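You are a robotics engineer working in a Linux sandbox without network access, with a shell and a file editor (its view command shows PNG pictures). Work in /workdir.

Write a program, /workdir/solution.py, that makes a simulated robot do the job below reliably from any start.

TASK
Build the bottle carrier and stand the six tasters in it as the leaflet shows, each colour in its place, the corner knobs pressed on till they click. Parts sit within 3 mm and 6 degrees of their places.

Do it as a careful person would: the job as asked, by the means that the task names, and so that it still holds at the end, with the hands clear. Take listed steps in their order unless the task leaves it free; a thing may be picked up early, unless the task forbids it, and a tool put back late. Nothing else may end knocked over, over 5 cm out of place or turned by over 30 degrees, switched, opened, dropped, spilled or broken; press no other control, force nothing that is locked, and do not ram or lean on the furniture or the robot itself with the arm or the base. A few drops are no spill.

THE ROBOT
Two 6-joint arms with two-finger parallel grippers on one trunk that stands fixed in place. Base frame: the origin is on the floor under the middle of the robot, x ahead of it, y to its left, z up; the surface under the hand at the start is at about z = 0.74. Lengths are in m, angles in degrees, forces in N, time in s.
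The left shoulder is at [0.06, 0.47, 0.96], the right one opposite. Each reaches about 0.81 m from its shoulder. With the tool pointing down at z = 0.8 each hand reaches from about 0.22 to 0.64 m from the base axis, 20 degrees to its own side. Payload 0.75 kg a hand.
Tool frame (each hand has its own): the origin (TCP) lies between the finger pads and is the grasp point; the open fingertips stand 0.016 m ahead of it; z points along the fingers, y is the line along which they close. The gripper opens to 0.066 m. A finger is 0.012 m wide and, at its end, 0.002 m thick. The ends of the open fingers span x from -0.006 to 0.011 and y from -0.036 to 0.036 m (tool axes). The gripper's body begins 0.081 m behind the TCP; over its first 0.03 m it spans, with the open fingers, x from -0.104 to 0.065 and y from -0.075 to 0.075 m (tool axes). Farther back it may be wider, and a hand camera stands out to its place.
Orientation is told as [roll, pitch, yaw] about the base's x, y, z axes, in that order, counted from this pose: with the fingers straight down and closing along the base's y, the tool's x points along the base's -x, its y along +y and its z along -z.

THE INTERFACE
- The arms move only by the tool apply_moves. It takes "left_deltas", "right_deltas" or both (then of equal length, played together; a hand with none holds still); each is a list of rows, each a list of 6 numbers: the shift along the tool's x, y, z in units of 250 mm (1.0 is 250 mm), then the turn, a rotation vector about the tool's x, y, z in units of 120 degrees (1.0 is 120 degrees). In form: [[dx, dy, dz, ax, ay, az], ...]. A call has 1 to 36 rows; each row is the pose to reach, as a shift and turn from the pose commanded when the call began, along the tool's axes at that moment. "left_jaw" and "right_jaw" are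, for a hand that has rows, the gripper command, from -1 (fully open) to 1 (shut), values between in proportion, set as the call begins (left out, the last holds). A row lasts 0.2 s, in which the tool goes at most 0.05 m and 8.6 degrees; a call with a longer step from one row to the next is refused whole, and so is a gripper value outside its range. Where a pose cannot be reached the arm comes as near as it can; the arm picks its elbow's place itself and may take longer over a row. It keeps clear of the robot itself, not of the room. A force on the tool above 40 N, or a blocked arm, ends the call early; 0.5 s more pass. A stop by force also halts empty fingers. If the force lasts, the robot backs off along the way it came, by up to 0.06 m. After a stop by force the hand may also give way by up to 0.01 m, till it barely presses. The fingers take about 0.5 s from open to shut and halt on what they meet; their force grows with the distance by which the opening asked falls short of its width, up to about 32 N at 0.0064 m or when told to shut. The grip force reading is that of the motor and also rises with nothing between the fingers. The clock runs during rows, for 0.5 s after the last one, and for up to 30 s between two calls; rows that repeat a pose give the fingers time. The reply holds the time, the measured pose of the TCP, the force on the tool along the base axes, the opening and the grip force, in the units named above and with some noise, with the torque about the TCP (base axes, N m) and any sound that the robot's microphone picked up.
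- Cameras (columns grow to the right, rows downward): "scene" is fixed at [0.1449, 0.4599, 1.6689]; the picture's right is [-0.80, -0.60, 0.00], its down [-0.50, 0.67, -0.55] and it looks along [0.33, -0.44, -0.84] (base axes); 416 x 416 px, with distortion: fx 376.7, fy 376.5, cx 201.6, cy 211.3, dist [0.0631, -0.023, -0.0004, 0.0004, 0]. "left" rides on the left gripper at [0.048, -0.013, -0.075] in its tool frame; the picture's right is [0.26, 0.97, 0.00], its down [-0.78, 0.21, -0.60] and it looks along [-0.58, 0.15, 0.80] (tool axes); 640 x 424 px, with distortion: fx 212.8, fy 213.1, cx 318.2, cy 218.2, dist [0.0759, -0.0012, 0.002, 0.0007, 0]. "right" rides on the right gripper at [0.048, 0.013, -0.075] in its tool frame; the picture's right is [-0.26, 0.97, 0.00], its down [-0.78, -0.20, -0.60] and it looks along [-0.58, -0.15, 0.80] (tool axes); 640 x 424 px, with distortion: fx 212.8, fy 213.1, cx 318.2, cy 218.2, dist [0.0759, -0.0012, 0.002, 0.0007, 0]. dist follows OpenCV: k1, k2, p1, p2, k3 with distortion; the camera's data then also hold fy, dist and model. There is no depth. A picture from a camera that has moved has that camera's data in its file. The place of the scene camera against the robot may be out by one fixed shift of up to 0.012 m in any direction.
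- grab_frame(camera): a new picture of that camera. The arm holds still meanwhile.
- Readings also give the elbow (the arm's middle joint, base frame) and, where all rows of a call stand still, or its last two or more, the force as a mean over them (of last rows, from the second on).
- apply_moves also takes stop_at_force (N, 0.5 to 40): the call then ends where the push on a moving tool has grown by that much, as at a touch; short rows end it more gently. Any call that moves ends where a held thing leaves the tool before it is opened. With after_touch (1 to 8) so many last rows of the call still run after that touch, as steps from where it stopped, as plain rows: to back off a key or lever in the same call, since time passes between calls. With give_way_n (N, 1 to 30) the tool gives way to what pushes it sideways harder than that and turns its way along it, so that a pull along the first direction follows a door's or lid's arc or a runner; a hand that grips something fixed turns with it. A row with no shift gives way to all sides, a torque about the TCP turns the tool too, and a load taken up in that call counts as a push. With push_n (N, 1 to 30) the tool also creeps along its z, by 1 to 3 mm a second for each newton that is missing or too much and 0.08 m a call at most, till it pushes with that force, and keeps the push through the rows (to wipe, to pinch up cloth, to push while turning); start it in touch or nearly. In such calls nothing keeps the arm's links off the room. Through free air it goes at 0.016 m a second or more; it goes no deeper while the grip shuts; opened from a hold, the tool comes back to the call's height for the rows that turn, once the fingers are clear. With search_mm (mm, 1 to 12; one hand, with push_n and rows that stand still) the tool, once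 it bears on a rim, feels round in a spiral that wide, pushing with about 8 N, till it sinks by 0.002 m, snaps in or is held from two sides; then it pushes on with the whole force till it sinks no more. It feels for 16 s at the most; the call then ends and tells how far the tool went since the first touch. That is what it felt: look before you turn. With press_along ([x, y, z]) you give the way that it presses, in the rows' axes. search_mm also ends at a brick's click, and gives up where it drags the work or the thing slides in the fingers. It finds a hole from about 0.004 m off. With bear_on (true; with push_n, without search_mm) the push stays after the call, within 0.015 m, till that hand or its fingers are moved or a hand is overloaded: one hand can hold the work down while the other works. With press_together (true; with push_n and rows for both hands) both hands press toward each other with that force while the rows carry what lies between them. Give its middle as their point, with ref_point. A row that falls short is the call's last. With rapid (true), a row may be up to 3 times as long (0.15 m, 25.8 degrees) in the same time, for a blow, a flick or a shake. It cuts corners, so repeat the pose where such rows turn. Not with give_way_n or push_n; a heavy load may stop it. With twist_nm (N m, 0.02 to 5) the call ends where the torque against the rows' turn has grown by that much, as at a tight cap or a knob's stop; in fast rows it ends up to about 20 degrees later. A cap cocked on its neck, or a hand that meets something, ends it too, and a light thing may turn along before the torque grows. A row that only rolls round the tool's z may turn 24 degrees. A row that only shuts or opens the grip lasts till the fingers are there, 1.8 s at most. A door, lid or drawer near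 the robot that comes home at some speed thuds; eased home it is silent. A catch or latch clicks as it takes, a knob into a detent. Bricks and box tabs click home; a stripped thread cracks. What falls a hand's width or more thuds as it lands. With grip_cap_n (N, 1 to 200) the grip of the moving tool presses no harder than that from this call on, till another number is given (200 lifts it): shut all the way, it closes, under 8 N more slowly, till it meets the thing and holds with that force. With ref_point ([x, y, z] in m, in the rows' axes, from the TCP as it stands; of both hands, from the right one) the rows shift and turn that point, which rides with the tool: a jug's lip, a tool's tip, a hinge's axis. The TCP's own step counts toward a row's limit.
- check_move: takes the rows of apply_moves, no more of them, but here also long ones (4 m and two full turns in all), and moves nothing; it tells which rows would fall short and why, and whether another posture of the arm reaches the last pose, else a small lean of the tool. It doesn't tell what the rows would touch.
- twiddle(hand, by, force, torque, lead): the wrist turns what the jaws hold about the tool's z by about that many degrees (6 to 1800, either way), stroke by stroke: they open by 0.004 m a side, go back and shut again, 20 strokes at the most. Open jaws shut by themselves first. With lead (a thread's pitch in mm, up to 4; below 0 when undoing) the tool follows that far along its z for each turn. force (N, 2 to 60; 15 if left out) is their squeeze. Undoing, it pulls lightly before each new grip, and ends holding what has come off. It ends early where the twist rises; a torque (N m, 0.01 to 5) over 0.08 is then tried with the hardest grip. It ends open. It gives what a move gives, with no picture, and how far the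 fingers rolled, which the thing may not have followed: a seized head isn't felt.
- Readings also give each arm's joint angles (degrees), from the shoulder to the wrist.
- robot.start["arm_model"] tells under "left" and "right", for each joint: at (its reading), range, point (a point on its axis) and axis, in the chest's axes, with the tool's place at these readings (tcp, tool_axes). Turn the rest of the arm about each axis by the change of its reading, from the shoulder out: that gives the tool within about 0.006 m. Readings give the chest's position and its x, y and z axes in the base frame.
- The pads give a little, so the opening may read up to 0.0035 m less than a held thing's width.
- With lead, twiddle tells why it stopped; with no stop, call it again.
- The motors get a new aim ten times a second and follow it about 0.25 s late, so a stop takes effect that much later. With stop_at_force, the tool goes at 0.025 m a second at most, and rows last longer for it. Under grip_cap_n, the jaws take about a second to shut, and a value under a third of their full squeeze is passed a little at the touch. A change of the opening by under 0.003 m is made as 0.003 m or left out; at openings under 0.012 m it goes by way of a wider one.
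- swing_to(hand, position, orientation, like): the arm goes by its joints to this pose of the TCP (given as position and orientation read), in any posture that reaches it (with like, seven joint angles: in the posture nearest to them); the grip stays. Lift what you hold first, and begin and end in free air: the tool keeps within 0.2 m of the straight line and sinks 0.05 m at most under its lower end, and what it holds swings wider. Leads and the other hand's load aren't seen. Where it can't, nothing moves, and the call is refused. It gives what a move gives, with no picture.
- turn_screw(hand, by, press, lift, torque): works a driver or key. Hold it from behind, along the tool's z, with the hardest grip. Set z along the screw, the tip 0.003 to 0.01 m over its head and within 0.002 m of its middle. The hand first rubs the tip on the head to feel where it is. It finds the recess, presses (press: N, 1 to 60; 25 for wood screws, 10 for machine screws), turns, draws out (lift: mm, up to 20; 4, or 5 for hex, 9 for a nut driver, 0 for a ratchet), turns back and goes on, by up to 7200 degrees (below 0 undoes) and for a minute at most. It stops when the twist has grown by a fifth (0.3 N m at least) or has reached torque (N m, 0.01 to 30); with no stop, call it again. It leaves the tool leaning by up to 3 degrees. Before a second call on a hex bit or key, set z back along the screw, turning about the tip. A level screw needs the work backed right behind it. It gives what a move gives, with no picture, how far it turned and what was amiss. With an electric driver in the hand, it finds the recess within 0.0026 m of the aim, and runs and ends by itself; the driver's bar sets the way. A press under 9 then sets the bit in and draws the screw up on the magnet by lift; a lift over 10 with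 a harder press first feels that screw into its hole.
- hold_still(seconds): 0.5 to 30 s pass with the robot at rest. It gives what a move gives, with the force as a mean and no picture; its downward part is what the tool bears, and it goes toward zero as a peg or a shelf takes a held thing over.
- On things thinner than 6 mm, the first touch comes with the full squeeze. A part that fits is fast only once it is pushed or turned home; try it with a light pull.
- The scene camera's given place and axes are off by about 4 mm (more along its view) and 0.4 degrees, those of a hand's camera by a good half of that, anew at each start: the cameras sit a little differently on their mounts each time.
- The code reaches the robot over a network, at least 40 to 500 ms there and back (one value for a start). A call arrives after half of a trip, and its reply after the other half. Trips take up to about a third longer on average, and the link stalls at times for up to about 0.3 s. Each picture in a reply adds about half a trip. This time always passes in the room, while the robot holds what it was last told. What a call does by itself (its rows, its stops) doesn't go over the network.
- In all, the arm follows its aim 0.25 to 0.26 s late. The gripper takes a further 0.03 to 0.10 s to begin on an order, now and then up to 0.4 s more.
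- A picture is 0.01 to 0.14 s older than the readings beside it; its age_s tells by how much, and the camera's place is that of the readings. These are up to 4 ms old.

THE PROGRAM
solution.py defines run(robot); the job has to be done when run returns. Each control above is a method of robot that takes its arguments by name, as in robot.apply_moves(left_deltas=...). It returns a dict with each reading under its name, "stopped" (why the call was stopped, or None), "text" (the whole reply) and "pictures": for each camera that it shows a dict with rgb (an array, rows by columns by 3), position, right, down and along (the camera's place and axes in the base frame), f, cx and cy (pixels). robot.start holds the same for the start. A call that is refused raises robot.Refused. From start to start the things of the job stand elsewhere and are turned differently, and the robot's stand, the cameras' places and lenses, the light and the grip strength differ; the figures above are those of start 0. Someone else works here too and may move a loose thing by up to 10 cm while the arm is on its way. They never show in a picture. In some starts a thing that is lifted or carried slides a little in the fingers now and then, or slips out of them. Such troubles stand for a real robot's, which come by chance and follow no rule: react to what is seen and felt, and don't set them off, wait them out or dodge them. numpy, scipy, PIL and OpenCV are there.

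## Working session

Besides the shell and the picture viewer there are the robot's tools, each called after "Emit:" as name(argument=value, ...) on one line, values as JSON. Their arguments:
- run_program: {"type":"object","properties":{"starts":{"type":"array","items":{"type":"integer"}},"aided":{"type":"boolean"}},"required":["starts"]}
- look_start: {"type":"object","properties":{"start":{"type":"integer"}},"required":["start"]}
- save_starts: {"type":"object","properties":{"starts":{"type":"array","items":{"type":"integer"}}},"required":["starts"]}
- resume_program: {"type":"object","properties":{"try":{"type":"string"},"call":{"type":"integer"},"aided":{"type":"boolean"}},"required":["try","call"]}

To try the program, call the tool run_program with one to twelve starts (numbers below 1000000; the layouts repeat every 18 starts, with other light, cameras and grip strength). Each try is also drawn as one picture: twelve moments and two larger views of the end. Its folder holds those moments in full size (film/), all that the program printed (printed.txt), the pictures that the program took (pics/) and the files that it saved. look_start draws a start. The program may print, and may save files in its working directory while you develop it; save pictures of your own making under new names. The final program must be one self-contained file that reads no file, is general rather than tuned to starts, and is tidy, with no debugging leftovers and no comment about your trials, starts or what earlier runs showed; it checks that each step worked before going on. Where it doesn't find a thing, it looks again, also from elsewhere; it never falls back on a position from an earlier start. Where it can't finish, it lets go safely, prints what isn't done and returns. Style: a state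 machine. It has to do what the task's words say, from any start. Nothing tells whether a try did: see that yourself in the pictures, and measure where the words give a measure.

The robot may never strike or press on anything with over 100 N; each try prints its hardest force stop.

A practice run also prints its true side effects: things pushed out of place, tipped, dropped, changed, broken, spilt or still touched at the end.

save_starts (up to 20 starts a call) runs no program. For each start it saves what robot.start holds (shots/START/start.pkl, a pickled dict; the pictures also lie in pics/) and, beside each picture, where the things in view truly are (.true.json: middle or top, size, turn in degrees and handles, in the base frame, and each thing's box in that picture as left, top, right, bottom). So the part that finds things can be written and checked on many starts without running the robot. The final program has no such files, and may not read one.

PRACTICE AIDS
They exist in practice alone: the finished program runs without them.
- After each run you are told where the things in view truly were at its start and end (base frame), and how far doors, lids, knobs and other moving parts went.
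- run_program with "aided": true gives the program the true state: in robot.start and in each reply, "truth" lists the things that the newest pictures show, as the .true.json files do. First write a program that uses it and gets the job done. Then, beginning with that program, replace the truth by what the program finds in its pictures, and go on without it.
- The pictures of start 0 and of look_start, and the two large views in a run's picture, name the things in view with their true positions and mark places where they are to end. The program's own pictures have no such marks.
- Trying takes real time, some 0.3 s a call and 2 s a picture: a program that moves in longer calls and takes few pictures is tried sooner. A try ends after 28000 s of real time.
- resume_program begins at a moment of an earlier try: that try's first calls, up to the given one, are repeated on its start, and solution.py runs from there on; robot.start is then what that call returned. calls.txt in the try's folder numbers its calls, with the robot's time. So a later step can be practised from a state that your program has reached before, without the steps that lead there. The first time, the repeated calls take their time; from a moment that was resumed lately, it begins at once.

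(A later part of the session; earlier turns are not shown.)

View /workdir/v/a.png

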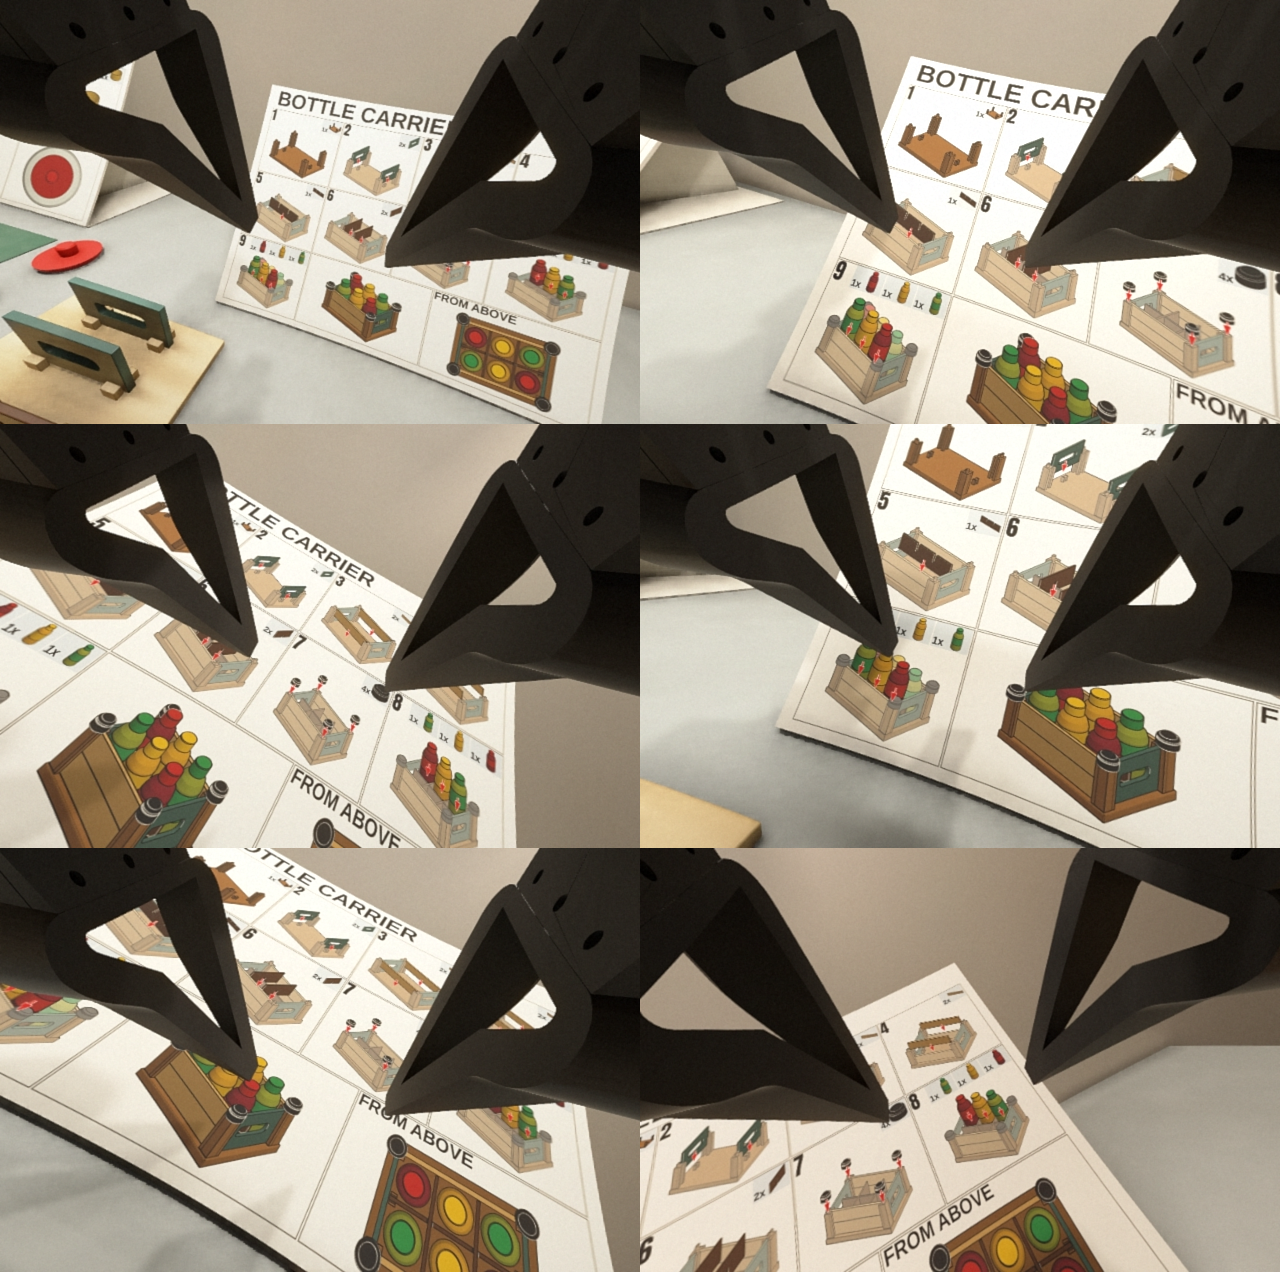

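```bash
cd /workdir
python3 -c "
import cv2,numpy as np
ims=[cv2.imread(f'v/e{i}.png') for i in range(20)]
cv2.imwrite('v/a.png',np.vstack([np.hstack([ims[5],ims[6]]),np.hstack([ims[7],ims[8]]),np.hstack([ims[9],ims[17]])]))
cv2.imwrite('v/b.png',np.vstack([np.hstack([ims[10],ims[11]]),np.hstack([ims[12],ims[13]]),np.hstack([ims[14],ims[15]])]))
"
```

```text
(no output)
```

View /workdir/v/a.png

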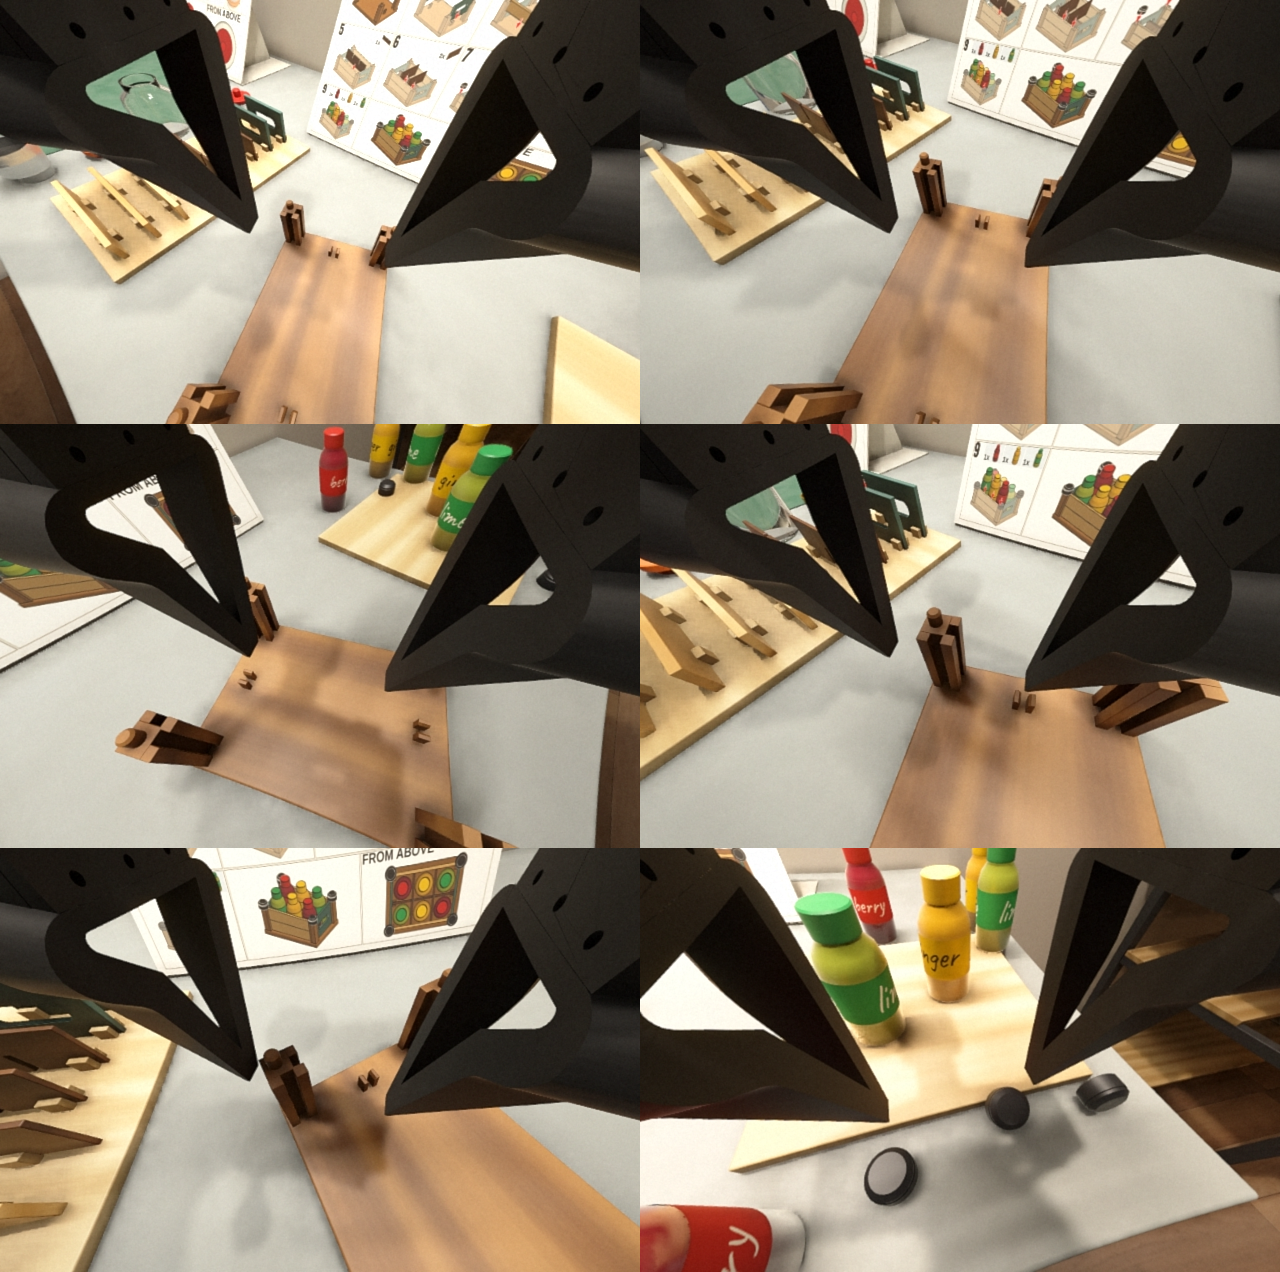

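View /workdir/v/b.png

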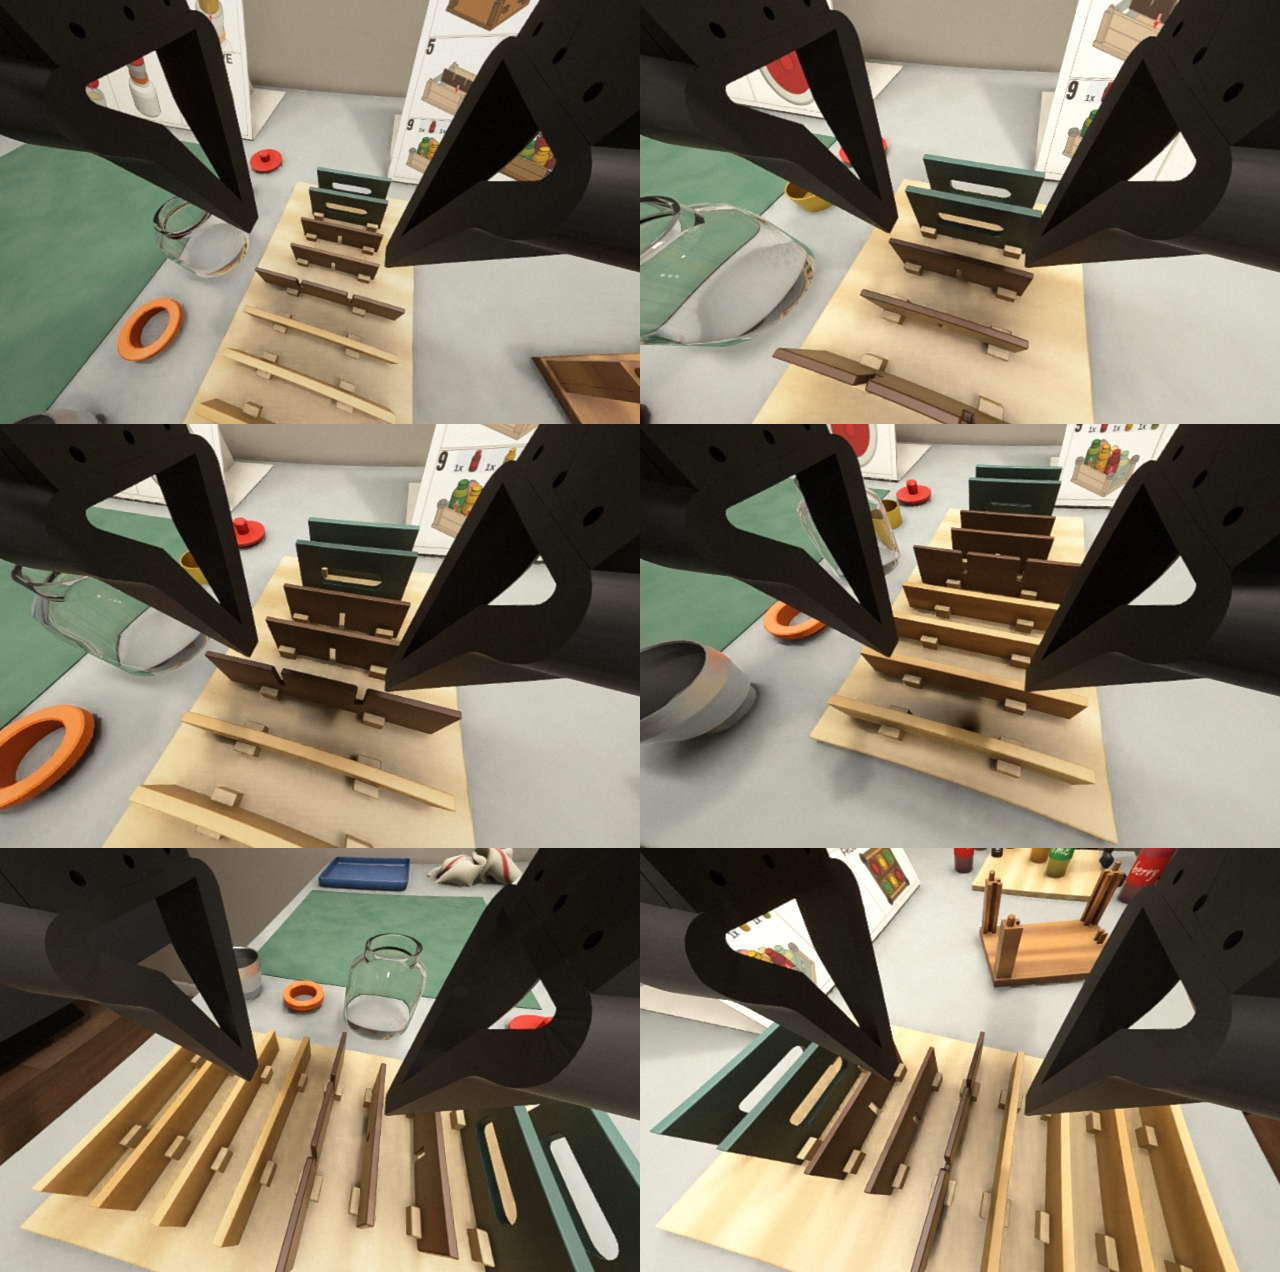

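```bash
cd /workdir; python3 -c "
import cv2,numpy as np
ims=[cv2.imread(f'v/e{i}.png') for i in range(20)]
def c(i,x,y,w=130,h=130): return cv2.resize(ims[i][y:y+h,x:x+w],(420,420),interpolation=cv2.INTER_CUBIC)
g=lambda a:(255*(a/255.)**0.7).astype(np.uint8)
cv2.imwrite('v/a.png',g(np.vstack([np.hstack([c(7,105,250),c(8,240,165),c(9,230,170)]),np.hstack([c(8,335,225,100,100),c(17,330,210,170,170),c(17,200,270,110,110)])])))
"
```

```text
(no output)
```

View /workdir/v/a.png

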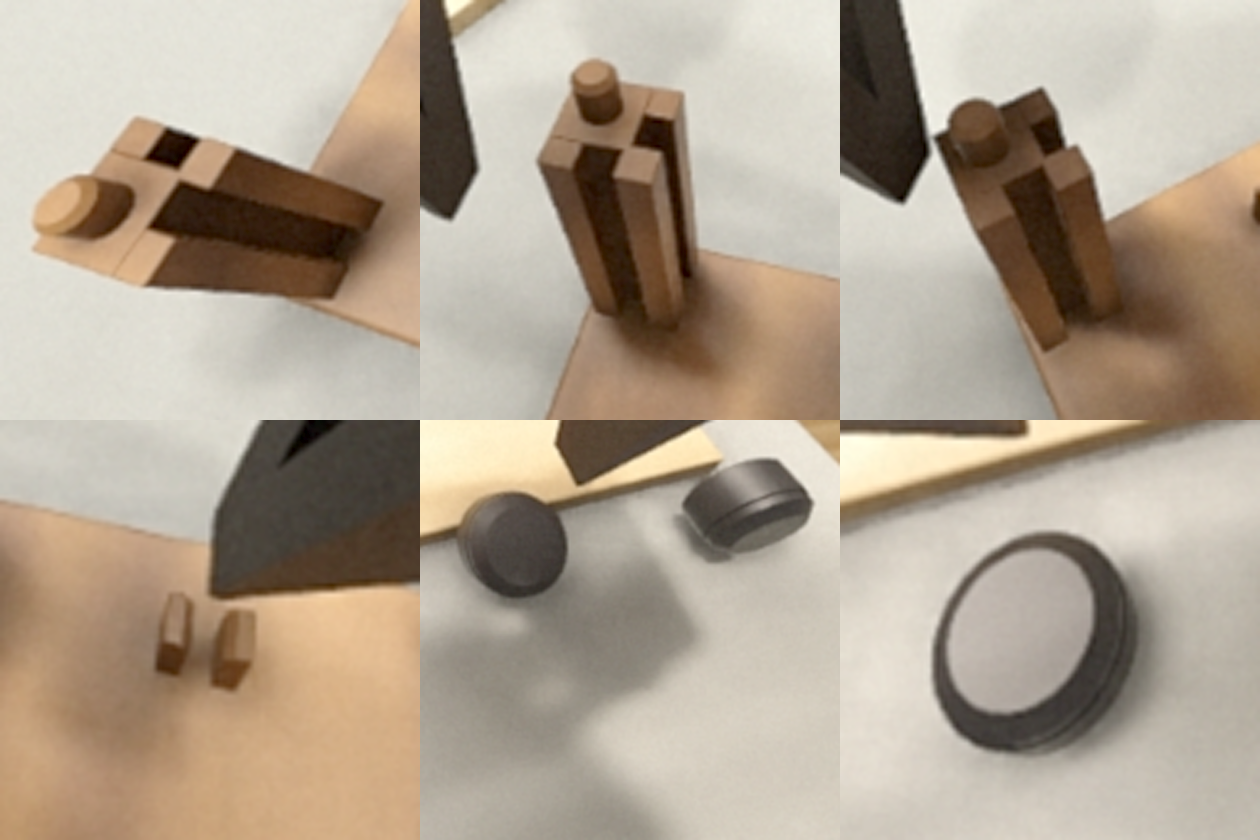

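```bash
cd /workdir; mkdir -p dev; cat > dev/kin.py <<'EOF'
import numpy as np, pickle, time
from scipy.spatial.transform import Rotation as Rot
R0=np.diag([-1.,1,-1])
SH={'left':np.array([.06,.47,.96]),'right':np.array([.06,-.47,.96])}
L1,L2,L3,BEND=np.hypot(.3,.06),.3,.1997,np.arctan2(.06,.3)
def Rrpy(o): return Rot.from_euler('xyz',o,degrees=True).as_matrix()@R0
def rpy(R): return Rot.from_matrix(R@R0).as_euler('xyz',degrees=True).tolist()
def Rz(a): c,s=np.cos(a),np.sin(a); return np.array([[c,-s,0],[s,c,0],[0,0,1.]])
def Ry(a): c,s=np.cos(a),np.sin(a); return np.array([[c,0,s],[0,1.,0],[-s,0,c]])
def Rx(a): c,s=np.cos(a),np.sin(a); return np.array([[1.,0,0],[0,c,-s],[0,s,c]])
def T(R,p):
    M=np.eye(4); M[:3,:3]=R; M[:3,3]=p; return M
def fk(h,a):
    R=Rz(a[0])@Ry(a[1]+a[2])@Rz(a[3])@Ry(a[4])@Rz(a[5])
    w=SH[h]+Rz(a[0])@[L1*np.sin(a[1]+BEND)+L2*np.sin(a[1]+a[2]),0,L1*np.cos(a[1]+BEND)+L2*np.cos(a[1]+a[2])]
    return T(R,w+L3*R[:,2])
def ik(h,M):
    R=M[:3,:3]; w=M[:3,3]-L3*R[:,2]-SH[h]
    a0=np.arctan2(w[1],w[0]); d=np.linalg.norm(w)
    c=(d*d-L1*L1-L2*L2)/(2*L1*L2)
    if abs(c)>1: return None
    e=np.arccos(c); up=np.arctan2(np.hypot(w[0],w[1]),w[2])-np.arctan2(L2*np.sin(e),L1+L2*c)
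    a1=up-BEND; a2=e+BEND
    W=(Rz(a0)@Ry(a1+a2)).T@R
    return np.array([a0,a1,a2,np.arctan2(W[1,2],W[0,2]),np.arccos(np.clip(W[2,2],-1,1)),np.arctan2(W[2,1],-W[2,0])])
def joints(h,r):
    q=np.radians(r[h+'_joint angles'])[[0,1,3,4,5,6]]
    return q*[-1,1,1,-1,1,-1] if h=='left' else q
def pose(h,r): return T(Rrpy(r[h+'_orientation']),r[h+'_position'])
def row(A,B):
    D=np.linalg.inv(A)@B
    return list(D[:3,3]/.25)+list(Rot.from_matrix(D[:3,:3]).as_rotvec()/np.radians(120))
def P(p,o): return T(Rrpy(o),p)
EOF
cat dev/kin.py > solution.py; cat >> solution.py <<'EOF'
def run(robot):
    log=[]; t0=time.time()
    robot.swing_to(hand='right',position=[0.3,-0.3,1.05],orientation=[0,0,0])
    h='left'
    for p in ([0.38,0.05,0.92],):
        r=robot.swing_to(hand=h,position=p,orientation=[0,0,0]); C=P(p,[0,0,0]); a=ik(h,C)
        for j in range(6):
            for s in [0.4,0.8,1.2,1.6,2,2.1,2.2,2.6,2.2,1.8,1.4,1,.6,.2,-.2,-.6,-1,-1.4,-1.8,-2.2,-2.3,-2.4,2,-2,0]:
                b=a.copy(); b[j]+=np.radians(s); N=fk(h,b)
                r=robot.apply_moves(left_deltas=[row(C,N)]); C=N
                log.append((j,s,b,{k:v for k,v in r.items() if k!='pictures'}))
        for k in range(5):
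            r=robot.hold_still(seconds=1); log.append((-1,0,b,r))
    print(time.time()-t0)
    pickle.dump(log,open('log.pkl','wb'))
EOF
```

```text
(no output)
```

Emit:
run_program(starts=[0], aided=true)

```text
start 0: the program ran to its end; ended at 176 s after 157 calls; force stops 0; side effects: none; picture: runs/005_start0/film.png
truly, at the start (base frame, m): carrier base middle [0.419, 0.043, 0.782], turned 22.0 degrees; side slat middle [0.332, 0.337, 0.765], turned -90.0 degrees; side slat middle [0.368, 0.337, 0.765], turned -90.0 degrees; side slat middle [0.404, 0.337, 0.765], turned -90.0 degrees; side slat middle [0.44, 0.337, 0.765], turned -90.0 degrees; long divider middle [0.476, 0.337, 0.772], turned -90.0 degrees; short divider middle [0.512, 0.336, 0.772], turned -90.0 degrees; short divider middle [0.548, 0.336, 0.772], turned -90.0 degrees; end board middle [0.584, 0.336, 0.78], turned -90.0 degrees; end board middle [0.62, 0.336, 0.78], turned -90.0 degrees; berry taster bottle middle [0.625, -0.239, 0.788], turned 167.0 degrees; ginger taster bottle middle [0.465, -0.302, 0.798], turned 130.0 degrees; lime taster bottle middle [0.544, -0.379, 0.798], turned 40.0 degrees; lime taster bottle middle [0.425, -0.23, 0.798], turned -108.0 degrees; ginger taster bottle middle [0.621, -0.387, 0.788], turned -149.0 degrees; berry taster bottle middle [0.286, -0.166, 0.788], turned 64.0 degrees
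truly, at the end (base frame, m): carrier base middle [0.419, 0.043, 0.782], turned 22.0 degrees; side slat middle [0.332, 0.337, 0.765], turned -90.0 degrees; side slat middle [0.368, 0.337, 0.765], turned -90.0 degrees; side slat middle [0.404, 0.337, 0.765], turned -90.0 degrees; side slat middle [0.44, 0.337, 0.765], turned -90.0 degrees; long divider middle [0.476, 0.337, 0.772], turned -90.0 degrees; short divider middle [0.512, 0.336, 0.772], turned -90.0 degrees; short divider middle [0.548, 0.336, 0.772], turned -90.0 degrees; end board middle [0.584, 0.336, 0.78], turned -90.0 degrees; end board middle [0.62, 0.336, 0.78], turned -90.0 degrees; berry taster bottle middle [0.625, -0.239, 0.788], turned 167.0 degrees; ginger taster bottle middle [0.465, -0.302, 0.798], turned 130.0 degrees; lime taster bottle middle [0.544, -0.379, 0.798], turned 40.0 degrees; lime taster bottle middle [0.425, -0.23, 0.798], turned -108.0 degrees; ginger taster bottle middle [0.621, -0.387, 0.788], turned -149.0 degrees; berry taster bottle middle [0.286, -0.166, 0.788], turned 64.0 degrees
53.29879927635193
```

```bash
cd /workdir; d=$(ls -d runs/*|tail -1); cat $d/printed.txt; python3 -c "
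import sys; sys.path.insert(0,'dev')
from kin import *
np.set_printoptions(precision=2,suppress=True,linewidth=200)
L=pickle.load(open('$d/log.pkl','rb'))
a0=ik('left',P([0.38,0.05,0.92],[0,0,0])); print(np.degrees(a0))
for jj in range(6):
    print('joint',jj,' '.join(f\"{s}:{np.degrees(ik('left',pose('left',r))-a0)[j]:.2f}\" for j,s,b,r in L if j==jj))
for j,s,b,r in L[25:50]+L[-5:]: print(j,s,r['t'],np.degrees(ik('left',pose('left',r))-a0),np.degrees(joints('left',r)-a0),r['left_wrist_force'])
"
```

```text
53.29879927635193
[-52.7   37.67  60.2    0.    82.13 -52.7 ]
joint 0 0.4:0.31 0.8:0.36 1.2:0.84 1.6:1.29 2:1.68 2.1:1.79 2.2:1.91 2.6:2.23 2.2:2.26 1.8:2.21 1.4:1.82 1:1.40 0.6:0.95 0.2:0.56 -0.2:0.11 -0.6:-0.21 -1:-0.63 -1.4:-0.95 -1.8:-1.40 -2.2:-1.85 -2.3:-1.95 -2.4:-1.98 2:2.23 -2:-1.89 0:0.04
joint 1 0.4:1.16 0.8:1.51 1.2:1.84 1.6:1.96 2:2.37 2.1:2.89 2.2:3.00 2.6:3.33 2.2:3.40 1.8:3.39 1.4:3.35 1:3.27 0.6:3.22 0.2:2.52 -0.2:1.90 -0.6:1.81 -1:1.43 -1.4:1.04 -1.8:0.46 -2.2:0.31 -2.3:0.07 -2.4:-0.07 2:2.84 -2:0.99 0:1.30
joint 2 0.4:-0.19 0.8:0.67 1.2:1.06 1.6:1.38 2:1.90 2.1:1.94 2.2:2.33 2.6:2.48 2.2:2.62 1.8:2.05 1.4:1.87 1:1.15 0.6:0.95 0.2:0.61 -0.2:0.12 -0.6:-0.45 -1:-0.48 -1.4:-1.17 -1.8:-1.34 -2.2:-1.77 -2.3:-2.01 -2.4:-1.97 2:2.34 -2:-1.15 0:-0.60
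joint 3 0.4:0.07 0.8:0.46 1.2:0.83 1.6:1.13 2:1.57 2.1:1.84 2.2:1.84 2.6:2.32 2.2:2.31 1.8:1.86 1.4:1.47 1:1.03 0.6:0.54 0.2:0.18 -0.2:0.06 -0.6:-0.49 -1:-0.67 -1.4:-1.26 -1.8:-1.77 -2.2:-2.05 -2.3:-2.30 -2.4:-2.24 2:1.76 -2:-1.75 0:-0.24
joint 4 0.4:0.08 0.8:0.26 1.2:1.01 1.6:1.10 2:1.90 2.1:1.93 2.2:1.94 2.6:2.30 2.2:2.53 1.8:2.33 1.4:1.36 1:1.39 0.6:1.18 0.2:0.60 -0.2:0.13 -0.6:-0.36 -1:-0.72 -1.4:-0.76 -1.8:-1.60 -2.2:-1.82 -2.3:-1.82 -2.4:-1.82 2:1.78 -2:-1.74 0:-0.31
joint 5 0.4:0.31 0.8:0.51 1.2:1.15 1.6:1.39 2:1.59 2.1:1.70 2.2:1.79 2.6:2.57 2.2:2.58 1.8:2.37 1.4:2.10 1:1.50 0.6:1.33 0.2:0.61 -0.2:0.28 -0.6:0.00 -1:-0.39 -1.4:-0.73 -1.8:-1.29 -2.2:-1.61 -2.3:-1.61 -2.4:-1.93 2:1.66 -2:-1.71 0:-0.15
1 0.4 31.9 [ 0.05  1.16  0.59 -0.11  0.1  -0.01] [ 0.1   1.23  0.4  -0.2   0.17  0.1 ] [-6.7, 8.6, -1.2]
1 0.8 33.0 [ 0.08  1.51  0.53 -0.15  0.08  0.03] [ 0.1   1.63  0.4  -0.2   0.17  0.1 ] [-6.0, 8.7, -0.9]
1 1.2 34.1 [ 0.05  1.84  0.48 -0.12  0.17  0.  ] [ 0.1   1.93  0.4  -0.2   0.17  0.1 ] [-6.2, 7.4, 0.0]
1 1.6 35.2 [ 0.07  1.96  0.43 -0.1  -0.05  0.01] [ 0.1   2.03  0.4  -0.2  -0.03  0.1 ] [-0.2, 1.6, 2.7]
1 2 36.2 [ 0.05  2.37  0.51 -0.08 -0.18 -0.  ] [ 0.1   2.53  0.4  -0.2  -0.13  0.1 ] [-0.5, 0.7, 2.1]
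1 2.1 37.4 [ 0.07  2.89  0.51 -0.11  0.08  0.04] [ 0.1   3.03  0.3  -0.2   0.17  0.1 ] [-6.5, 9.6, -0.4]
1 2.2 38.4 [ 0.07  3.    0.41 -0.13  0.21  0.05] [ 0.1   3.13  0.3  -0.2   0.27  0.1 ] [-6.8, 8.5, -0.6]
1 2.6 39.5 [ 0.08  3.33  0.43 -0.13 -0.13  0.06] [ 0.1   3.43  0.2  -0.2  -0.03  0.1 ] [-5.2, 4.9, 0.9]
1 2.2 40.6 [ 0.06  3.4   0.32 -0.07 -0.02  0.03] [ 0.1   3.43  0.2  -0.2   0.07  0.1 ] [-1.5, 1.9, 0.4]
1 1.8 41.6 [ 0.06  3.39  0.31 -0.07 -0.    0.03] [ 0.1   3.43  0.2  -0.2   0.07  0.1 ] [4.5, -6.4, 0.7]
1 1.4 42.7 [ 0.06  3.35  0.22 -0.11  0.41  0.05] [ 0.1   3.43  0.1  -0.2   0.47  0.1 ] [-1.6, 1.7, -2.8]
1 1 43.8 [ 0.1   3.27  0.16 -0.17 -0.04  0.08] [ 0.1   3.33  0.1  -0.2  -0.03  0.1 ] [7.0, -10.1, -1.6]
1 0.6 44.9 [ 0.09  3.22 -0.07 -0.15  0.61  0.08] [ 0.1   3.33 -0.2  -0.2   0.67  0.1 ] [1.1, -0.1, -3.5]
1 0.2 46.0 [ 0.06  2.52 -0.12 -0.14  0.21  0.01] [ 0.1   2.63 -0.3  -0.2   0.27  0.1 ] [7.7, -10.7, 0.0]
1 -0.2 47.1 [ 0.07  1.9   0.23 -0.13 -0.15  0.01] [ 0.1   2.03  0.1  -0.2  -0.03  0.1 ] [8.3, -10.5, -0.9]
1 -0.6 48.2 [ 0.09  1.81  0.37 -0.1   0.16  0.03] [ 0.1   2.03  0.1  -0.2   0.27  0.1 ] [2.3, -2.9, -3.1]
1 -1 49.2 [ 0.09  1.43  0.21 -0.13  0.34  0.02] [ 0.1   1.53  0.1  -0.2   0.37  0.1 ] [4.4, -6.7, -1.3]
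1 -1.4 50.4 [ 0.08  1.04  0.23 -0.13  0.22  0.01] [ 0.1   1.13  0.1  -0.2   0.37  0.1 ] [5.9, -6.8, -2.5]
1 -1.8 51.5 [ 0.09  0.46  0.34 -0.11  0.04  0.01] [ 0.1   0.63  0.1  -0.2   0.17  0.1 ] [2.2, -2.7, -2.6]
1 -2.2 52.5 [ 0.09  0.31  0.15 -0.11  0.38  0.01] [ 0.1   0.43  0.   -0.2   0.47  0.1 ] [3.7, -4.4, -3.1]
1 -2.3 53.6 [ 0.11  0.07  0.23 -0.16  0.33  0.04] [ 0.1   0.23  0.   -0.2   0.47  0.1 ] [2.6, -3.5, -3.2]
1 -2.4 54.7 [ 0.08 -0.07  0.21 -0.14  0.34  0.  ] [ 0.1   0.13  0.   -0.2   0.47  0.1 ] [2.9, -5.9, -2.4]
1 2 55.7 [ 0.1   2.84  0.03 -0.16  0.39  0.07] [ 0.1   2.93 -0.1  -0.2   0.47  0.1 ] [-5.3, 7.0, -0.3]
1 -2 56.8 [ 0.1   0.99 -0.2  -0.15  0.33  0.03] [ 0.1   1.13 -0.5  -0.2   0.47  0.1 ] [0.3, -0.8, -4.6]
1 0 57.9 [ 0.07  1.3  -0.46 -0.11  0.5  -0.01] [ 0.1   1.43 -0.6  -0.2   0.57  0.1 ] [-5.5, 7.8, -0.1]
-1 0 168.7 [ 0.14  1.24  0.36 -0.21 -0.05  0.08] [ 0.1   1.33  0.2  -0.2   0.07  0.2 ] [-0.5, 0.4, -0.1]
-1 0 170.5 [ 0.13  1.22  0.39 -0.21 -0.06  0.07] [ 0.1   1.33  0.2  -0.2   0.07  0.2 ] [0.0, 0.4, -0.1]
-1 0 172.4 [ 0.13  1.22  0.39 -0.21 -0.06  0.07] [ 0.1   1.33  0.2  -0.2   0.07  0.2 ] [-0.2, 0.5, -1.1]
-1 0 174.3 [ 0.13  1.22  0.39 -0.21 -0.06  0.07] [ 0.1   1.33  0.2  -0.2   0.07  0.2 ] [0.1, 0.2, -0.4]
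-1 0 176.2 [ 0.13  1.22  0.39 -0.21 -0.06  0.07] [ 0.1   1.33  0.2  -0.2   0.07  0.2 ] [-0.5, 0.3, -0.5]
```

```bash
cd /workdir; cat >> dev/kin.py <<'EOF'
def jac(h,a):
    M=fk(h,a); J=np.zeros((6,6))
    for j in range(6):
        b=a.copy(); b[j]+=1e-6; N=fk(h,b)
        J[:3,j]=(N[:3,3]-M[:3,3])/1e-6; J[3:,j]=Rot.from_matrix(N[:3,:3]@M[:3,:3].T).as_rotvec()/1e-6
    return J
EOF
cat > dev/plot.py <<'EOF'
import cv2,numpy as np
COL=[(200,0,0),(0,0,220),(0,150,0),(0,140,255),(200,0,200),(120,120,0),(0,0,0),(128,128,128)]
def plot(series,w=420,h=280,title='',line=True):
    im=np.full((h,w,3),255,np.uint8)
    X=np.concatenate([np.asarray(s[0],float) for s in series]);Y=np.concatenate([np.asarray(s[1],float) for s in series])
    x0,x1,y0,y1=X.min(),X.max()+1e-9,Y.min(),Y.max()+1e-9
    f=lambda x,y:(int(40+(x-x0)/(x1-x0)*(w-50)),int(h-20-(y-y0)/(y1-y0)*(h-40)))
    if y0<0<y1: cv2.line(im,f(x0,0),f(x1,0),(200,200,200))
    for k,(x,y) in enumerate(series):
        p=[f(a,b) for a,b in zip(x,y)]
        for q in p: cv2.circle(im,q,2,COL[k%8],-1)
        if line: cv2.polylines(im,[np.array(p)],False,COL[k%8],1)
    for t,p in ((f'{y1:.3g}',(0,22)),(f'{y0:.3g}',(0,h-22)),(f'{x0:.3g}',(35,h-5)),(f'{x1:.3g}',(w-40,h-5)),(title,(w//3,12))): cv2.putText(im,t,p,0,.4,(0,0,0))
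    return im
def grid(ims,n):
    ims=list(ims)
    while len(ims)%n: ims.append(np.zeros_like(ims[0]))
    return np.vstack([np.hstack(ims[i:i+n]) for i in range(0,len(ims),n)])
EOF
python3 -c "
import sys; sys.path.insert(0,'dev')
from kin import *; from plot import *
L=pickle.load(open('runs/005_start0/log.pkl','rb'))
E=np.array([np.degrees(b-joints('left',r)) for j,s,b,r in L])
Tq=np.array([jac('left',joints('left',r)).T@np.r_[r['left_wrist_force'],r['left_ft_torque']] for j,s,b,r in L])
n=np.arange(len(L))
cv2.imwrite('v/a.png',grid([plot([(E[:,j],Tq[:,j])],title=f'tau vs err {j}',line=False) for j in range(6)]+[plot([(n,E[:,j])],title=f'err {j}') for j in range(6)],3))
"
```

```text
(no output)
```

View /workdir/v/a.png

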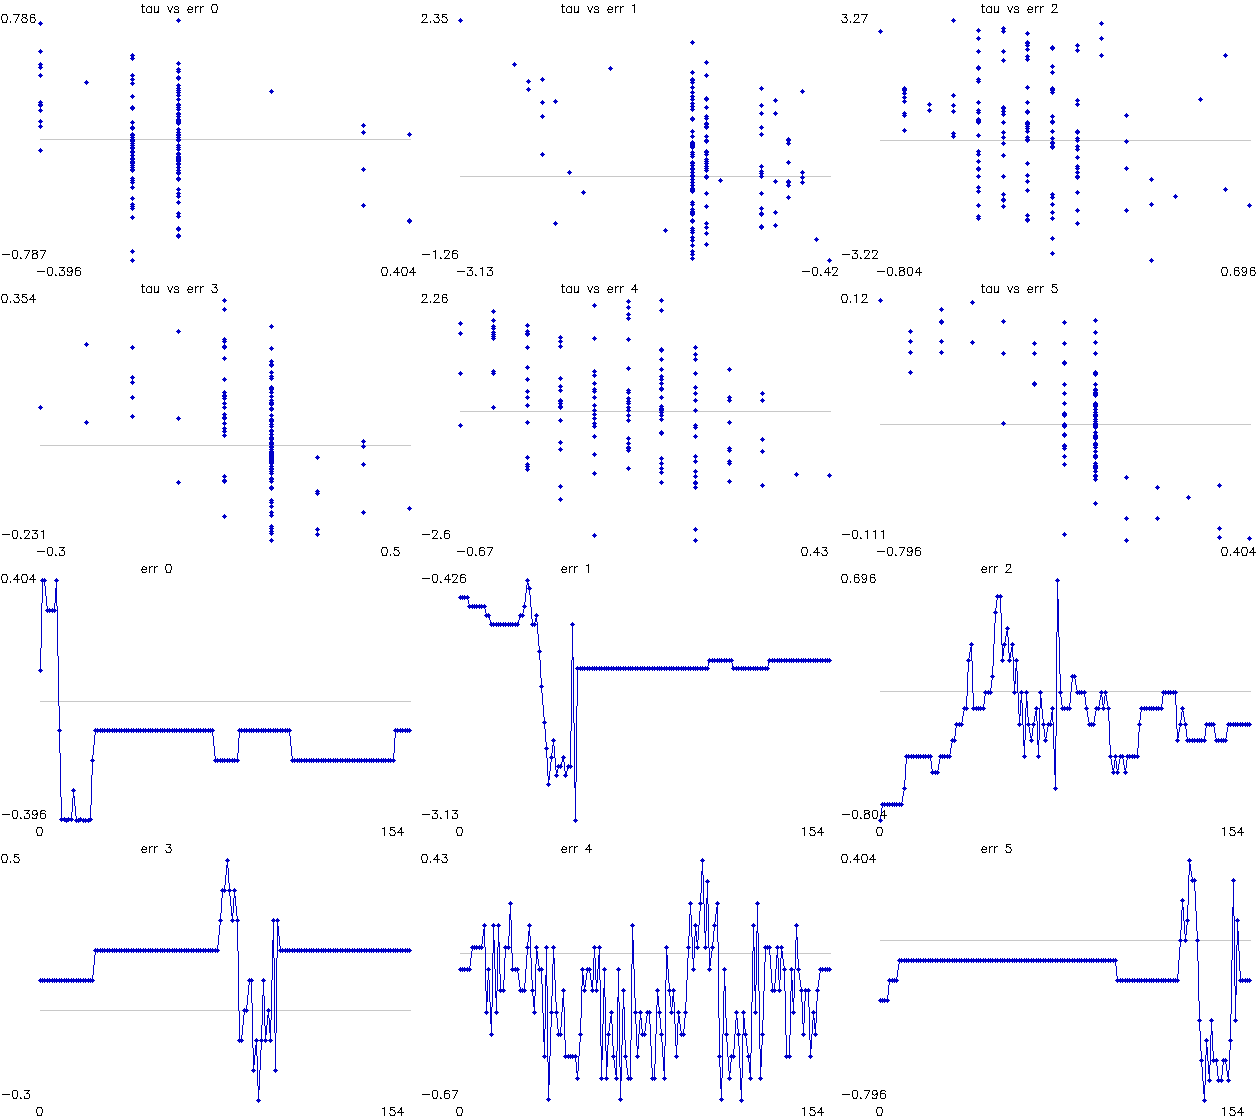

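```bash
cd /workdir; cat dev/kin.py > solution.py; cat >> solution.py <<'EOF'
def run(robot):
    np.set_printoptions(precision=2,suppress=True,linewidth=200)
    log=[]; t0=time.time()
    robot.swing_to(hand='right',position=[0.3,-0.3,1.05],orientation=[0,0,0])
    h='left'
    p=[0.38,0.05,0.92]
    r=robot.swing_to(hand=h,position=p,orientation=[0,0,0]); C=P(p,[0,0,0]); a=ik(h,C)
    def show(tag,r):
        M=pose(h,r); print(tag,r['t'],np.degrees(ik(h,M)-a),(M[:3,3]-p)*1000,r['left_wrist_force'])
    show('swing',r)
    for k in range(4): show('hold',robot.hold_still(seconds=.5))
    for k in range(5): show('zero',robot.apply_moves(left_deltas=[[0]*6]))
    for s in [.5,1,1.5,2]:
        b=a.copy(); b[0]+=np.radians(s); N=fk(h,b)
        show(f'j0 {s}',robot.apply_moves(left_deltas=[row(C,N)])); C=N
        for k in range(2): show('   hold',robot.hold_still(seconds=.5))
    for s in [2.5,3,3.5,4,4.5,5]:
        b=a.copy(); b[0]+=np.radians(s); N=fk(h,b)
        show(f'j0 x4 {s}',robot.apply_moves(left_deltas=[row(C,N)]*4)); C=N
    for s in [5.5,6,6.5,7]:
        b=a.copy(); b[0]+=np.radians(s); N=fk(h,b)
        show(f'j0 ramp {s}',robot.apply_moves(left_deltas=[list(np.array(row(C,N))*k/10) for k in range(1,11)])); C=N
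    for s in range(5):
        show(f'other',robot.apply_moves(right_deltas=[[0,0,0.02,0,0,0]]))
    print(time.time()-t0)
EOF
```

```text
(no output)
```

Emit:
run_program(starts=[0], aided=true)

```text
start 0: the program ran to its end; ended at 58 s after 38 calls; force stops 0; side effects: none; picture: runs/006_start0/film.png
truly, at the start (base frame, m): carrier base middle [0.419, 0.043, 0.782], turned 22.0 degrees; side slat middle [0.332, 0.337, 0.765], turned -90.0 degrees; side slat middle [0.368, 0.337, 0.765], turned -90.0 degrees; side slat middle [0.404, 0.337, 0.765], turned -90.0 degrees; side slat middle [0.44, 0.337, 0.765], turned -90.0 degrees; long divider middle [0.476, 0.337, 0.772], turned -90.0 degrees; short divider middle [0.512, 0.336, 0.772], turned -90.0 degrees; short divider middle [0.548, 0.336, 0.772], turned -90.0 degrees; end board middle [0.584, 0.336, 0.78], turned -90.0 degrees; end board middle [0.62, 0.336, 0.78], turned -90.0 degrees; berry taster bottle middle [0.625, -0.239, 0.788], turned 167.0 degrees; ginger taster bottle middle [0.465, -0.302, 0.798], turned 130.0 degrees; lime taster bottle middle [0.544, -0.379, 0.798], turned 40.0 degrees; lime taster bottle middle [0.425, -0.23, 0.798], turned -108.0 degrees; ginger taster bottle middle [0.621, -0.387, 0.788], turned -149.0 degrees; berry taster bottle middle [0.286, -0.166, 0.788], turned 64.0 degrees
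truly, at the end (base frame, m): carrier base middle [0.419, 0.043, 0.782], turned 22.0 degrees; side slat middle [0.332, 0.337, 0.765], turned -90.0 degrees; side slat middle [0.368, 0.337, 0.765], turned -90.0 degrees; side slat middle [0.404, 0.337, 0.765], turned -90.0 degrees; side slat middle [0.44, 0.337, 0.765], turned -90.0 degrees; long divider middle [0.476, 0.337, 0.772], turned -90.0 degrees; short divider middle [0.512, 0.336, 0.772], turned -90.0 degrees; short divider middle [0.548, 0.336, 0.772], turned -90.0 degrees; end board middle [0.584, 0.336, 0.78], turned -90.0 degrees; end board middle [0.62, 0.336, 0.78], turned -90.0 degrees; berry taster bottle middle [0.625, -0.239, 0.788], turned 167.0 degrees; ginger taster bottle middle [0.465, -0.302, 0.798], turned 130.0 degrees; lime taster bottle middle [0.544, -0.379, 0.798], turned 40.0 degrees; lime taster bottle middle [0.425, -0.23, 0.798], turned -108.0 degrees; ginger taster bottle middle [0.621, -0.387, 0.788], turned -149.0 degrees; berry taster bottle middle [0.286, -0.166, 0.788], turned 64.0 degrees
6  4.1 -9.2] [-3.4, 6.4, -0.2]
zero 13.3 [ 0.25  0.62  0.69 -0.1   0.04  0.37] [-0.6  4.  -9.2] [-3.2, 5.8, 0.8]
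zero 14.4 [ 0.24  0.64  0.67 -0.1   0.03  0.37] [-0.6  3.9 -9.3] [-3.7, 5.5, 0.6]
j0 0.5 15.5 [ 0.21  0.69  0.6  -0.09 -0.08  0.33] [-0.4  3.2 -9.4] [-0.9, 2.4, 1.6]
   hold 16.9 [ 0.22  0.69  0.62 -0.08 -0.1   0.34] [-0.3  3.3 -9.5] [-1.5, 1.2, 0.5]
   hold 18.3 [ 0.24  0.69  0.64 -0.08 -0.12  0.36] [-0.2  3.4 -9.6] [-1.6, 2.1, 1.3]
j0 1 19.4 [ 0.68  0.68  0.61 -0.06  0.27  0.3 ] [ 2.3  6.9 -9.4] [-8.1, 8.7, -0.9]
   hold 20.8 [ 0.69  0.73  0.52 -0.06  0.31  0.31] [ 2.5  6.8 -9.4] [-6.7, 7.7, -0.9]
   hold 22.3 [ 0.71  0.76  0.46 -0.06  0.35  0.33] [ 2.7  6.8 -9.3] [-6.3, 8.1, -1.3]
j0 1.5 23.4 [ 1.2   0.66  0.64 -0.11  0.05  0.22] [ 6.3  9.2 -9.3] [-3.5, 4.4, 0.3]
   hold 24.7 [ 1.21  0.69  0.58 -0.11  0.07  0.24] [ 6.5  9.2 -9.3] [-3.9, 4.5, 0.3]
   hold 26.2 [ 1.22  0.71  0.57 -0.11  0.07  0.25] [ 6.6  9.2 -9.4] [-4.8, 6.1, 0.1]
j0 2 27.2 [ 1.7   0.8   0.43 -0.09 -0.03  0.22] [10.6 11.3 -9.6] [1.4, -1.8, 0.6]
   hold 28.6 [ 1.72  0.79  0.48 -0.09 -0.07  0.24] [10.7 11.5 -9.7] [0.7, -2.0, 1.1]
   hold 30.0 [ 1.73  0.77  0.54 -0.09 -0.11  0.25] [10.7 11.6 -9.9] [2.2, -2.0, 1.6]
j0 x4 2.5 31.7 [ 2.33  0.8   0.47 -0.06  0.28  0.25] [14.3 16.  -9.8] [-3.2, 4.0, -0.9]
j0 x4 3 33.4 [ 2.81  0.86  0.42 -0.14  0.35  0.25] [ 17.5  18.7 -10. ] [-4.1, 3.7, 0.3]
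j0 x4 3.5 35.0 [ 3.32  0.89  0.37 -0.14  0.37  0.25] [ 21.1  21.6 -10. ] [-4.5, 4.8, 0.4]
j0 x4 4 36.7 [ 3.72  0.83  0.45 -0.07  0.28  0.05] [24.1 24.2 -9.9] [-4.8, 3.8, 0.5]
j0 x4 4.5 38.4 [ 4.23  0.92  0.33 -0.07  0.31  0.05] [ 27.8  27.  -10.1] [-5.8, 6.0, -1.0]
j0 x4 5 40.1 [ 4.73  0.88  0.4  -0.13  0.2   0.05] [ 31.1  29.8 -10.1] [-0.9, 0.7, 0.9]
j0 ramp 5.5 43.2 [ 5.2   0.87  0.47 -0.03 -0.06  0.11] [ 35.   32.5 -10.4] [0.0, -0.5, 2.0]
j0 ramp 6 46.1 [ 5.78  0.98  0.31 -0.13  0.19  0.21] [ 38.5  36.1 -10.6] [-3.8, 3.5, 0.6]
j0 ramp 6.5 49.0 [6.16 0.91 0.42 0.08 0.25 0.16] [ 41.1  39.4 -10.5] [-6.3, 5.7, -1.0]
j0 ramp 7 51.9 [ 6.68  1.03  0.04 -0.01  0.57  0.09] [44.6 42.2 -9.6] [-4.0, 4.4, 0.3]
other 53.0 [6.7  1.04 0.02 0.08 0.51 0.1 ] [45.1 42.3 -9.7] [-2.5, 3.2, 1.2]
other 54.1 [6.7  1.04 0.02 0.08 0.51 0.1 ] [45.1 42.3 -9.7] [-2.4, 2.7, 0.6]
other 55.2 [6.73 0.99 0.11 0.08 0.48 0.13] [45.2 42.7 -9.6] [-2.4, 2.7, 0.2]
other 56.4 [6.74 1.   0.08 0.08 0.5  0.14] [45.3 42.7 -9.6] [-3.0, 3.7, 0.3]
other 57.4 [6.75 1.02 0.06 0.08 0.5  0.15] [45.4 42.7 -9.7] [-2.8, 2.5, 0.4]
15.823330402374268
```

```bash
cd /workdir; d=$(ls -d runs/*|tail -1); head -22 $d/printed.txt
```

```text
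swing 3.2 [ 0.32  0.38  1.19 -0.06 -0.01  0.44] [-1.1  5.9 -9.6] [-6.2, 9.2, -0.5]
hold 4.6 [0.28 0.51 0.89 0.02 0.1  0.38] [-0.7  5.2 -9.2] [-5.9, 9.2, -0.9]
hold 6.0 [ 0.28  0.5   0.91 -0.04  0.02  0.39] [-0.7  4.9 -9.2] [-6.4, 8.2, -0.7]
hold 7.4 [ 0.27  0.53  0.84 -0.04  0.05  0.38] [-0.7  4.7 -9.2] [-4.6, 7.0, -0.3]
hold 8.9 [ 0.26  0.59  0.74 -0.04  0.09  0.38] [-0.6  4.5 -9.2] [-4.0, 7.3, 1.0]
zero 10.0 [ 0.25  0.61  0.71 -0.04  0.11  0.37] [-0.6  4.4 -9.2] [-3.2, 7.1, -0.4]
zero 11.1 [ 0.25  0.63  0.67 -0.04  0.12  0.36] [-0.6  4.3 -9.2] [-3.6, 5.9, -0.8]
zero 12.2 [ 0.23  0.66  0.6  -0.04  0.15  0.35] [-0.6  4.1 -9.2] [-3.4, 6.4, -0.2]
zero 13.3 [ 0.25  0.62  0.69 -0.1   0.04  0.37] [-0.6  4.  -9.2] [-3.2, 5.8, 0.8]
zero 14.4 [ 0.24  0.64  0.67 -0.1   0.03  0.37] [-0.6  3.9 -9.3] [-3.7, 5.5, 0.6]
j0 0.5 15.5 [ 0.21  0.69  0.6  -0.09 -0.08  0.33] [-0.4  3.2 -9.4] [-0.9, 2.4, 1.6]
   hold 16.9 [ 0.22  0.69  0.62 -0.08 -0.1   0.34] [-0.3  3.3 -9.5] [-1.5, 1.2, 0.5]
   hold 18.3 [ 0.24  0.69  0.64 -0.08 -0.12  0.36] [-0.2  3.4 -9.6] [-1.6, 2.1, 1.3]
j0 1 19.4 [ 0.68  0.68  0.61 -0.06  0.27  0.3 ] [ 2.3  6.9 -9.4] [-8.1, 8.7, -0.9]
   hold 20.8 [ 0.69  0.73  0.52 -0.06  0.31  0.31] [ 2.5  6.8 -9.4] [-6.7, 7.7, -0.9]
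   hold 22.3 [ 0.71  0.76  0.46 -0.06  0.35  0.33] [ 2.7  6.8 -9.3] [-6.3, 8.1, -1.3]
j0 1.5 23.4 [ 1.2   0.66  0.64 -0.11  0.05  0.22] [ 6.3  9.2 -9.3] [-3.5, 4.4, 0.3]
   hold 24.7 [ 1.21  0.69  0.58 -0.11  0.07  0.24] [ 6.5  9.2 -9.3] [-3.9, 4.5, 0.3]
   hold 26.2 [ 1.22  0.71  0.57 -0.11  0.07  0.25] [ 6.6  9.2 -9.4] [-4.8, 6.1, 0.1]
j0 2 27.2 [ 1.7   0.8   0.43 -0.09 -0.03  0.22] [10.6 11.3 -9.6] [1.4, -1.8, 0.6]
   hold 28.6 [ 1.72  0.79  0.48 -0.09 -0.07  0.24] [10.7 11.5 -9.7] [0.7, -2.0, 1.1]
   hold 30.0 [ 1.73  0.77  0.54 -0.09 -0.11  0.25] [10.7 11.6 -9.9] [2.2, -2.0, 1.6]
```

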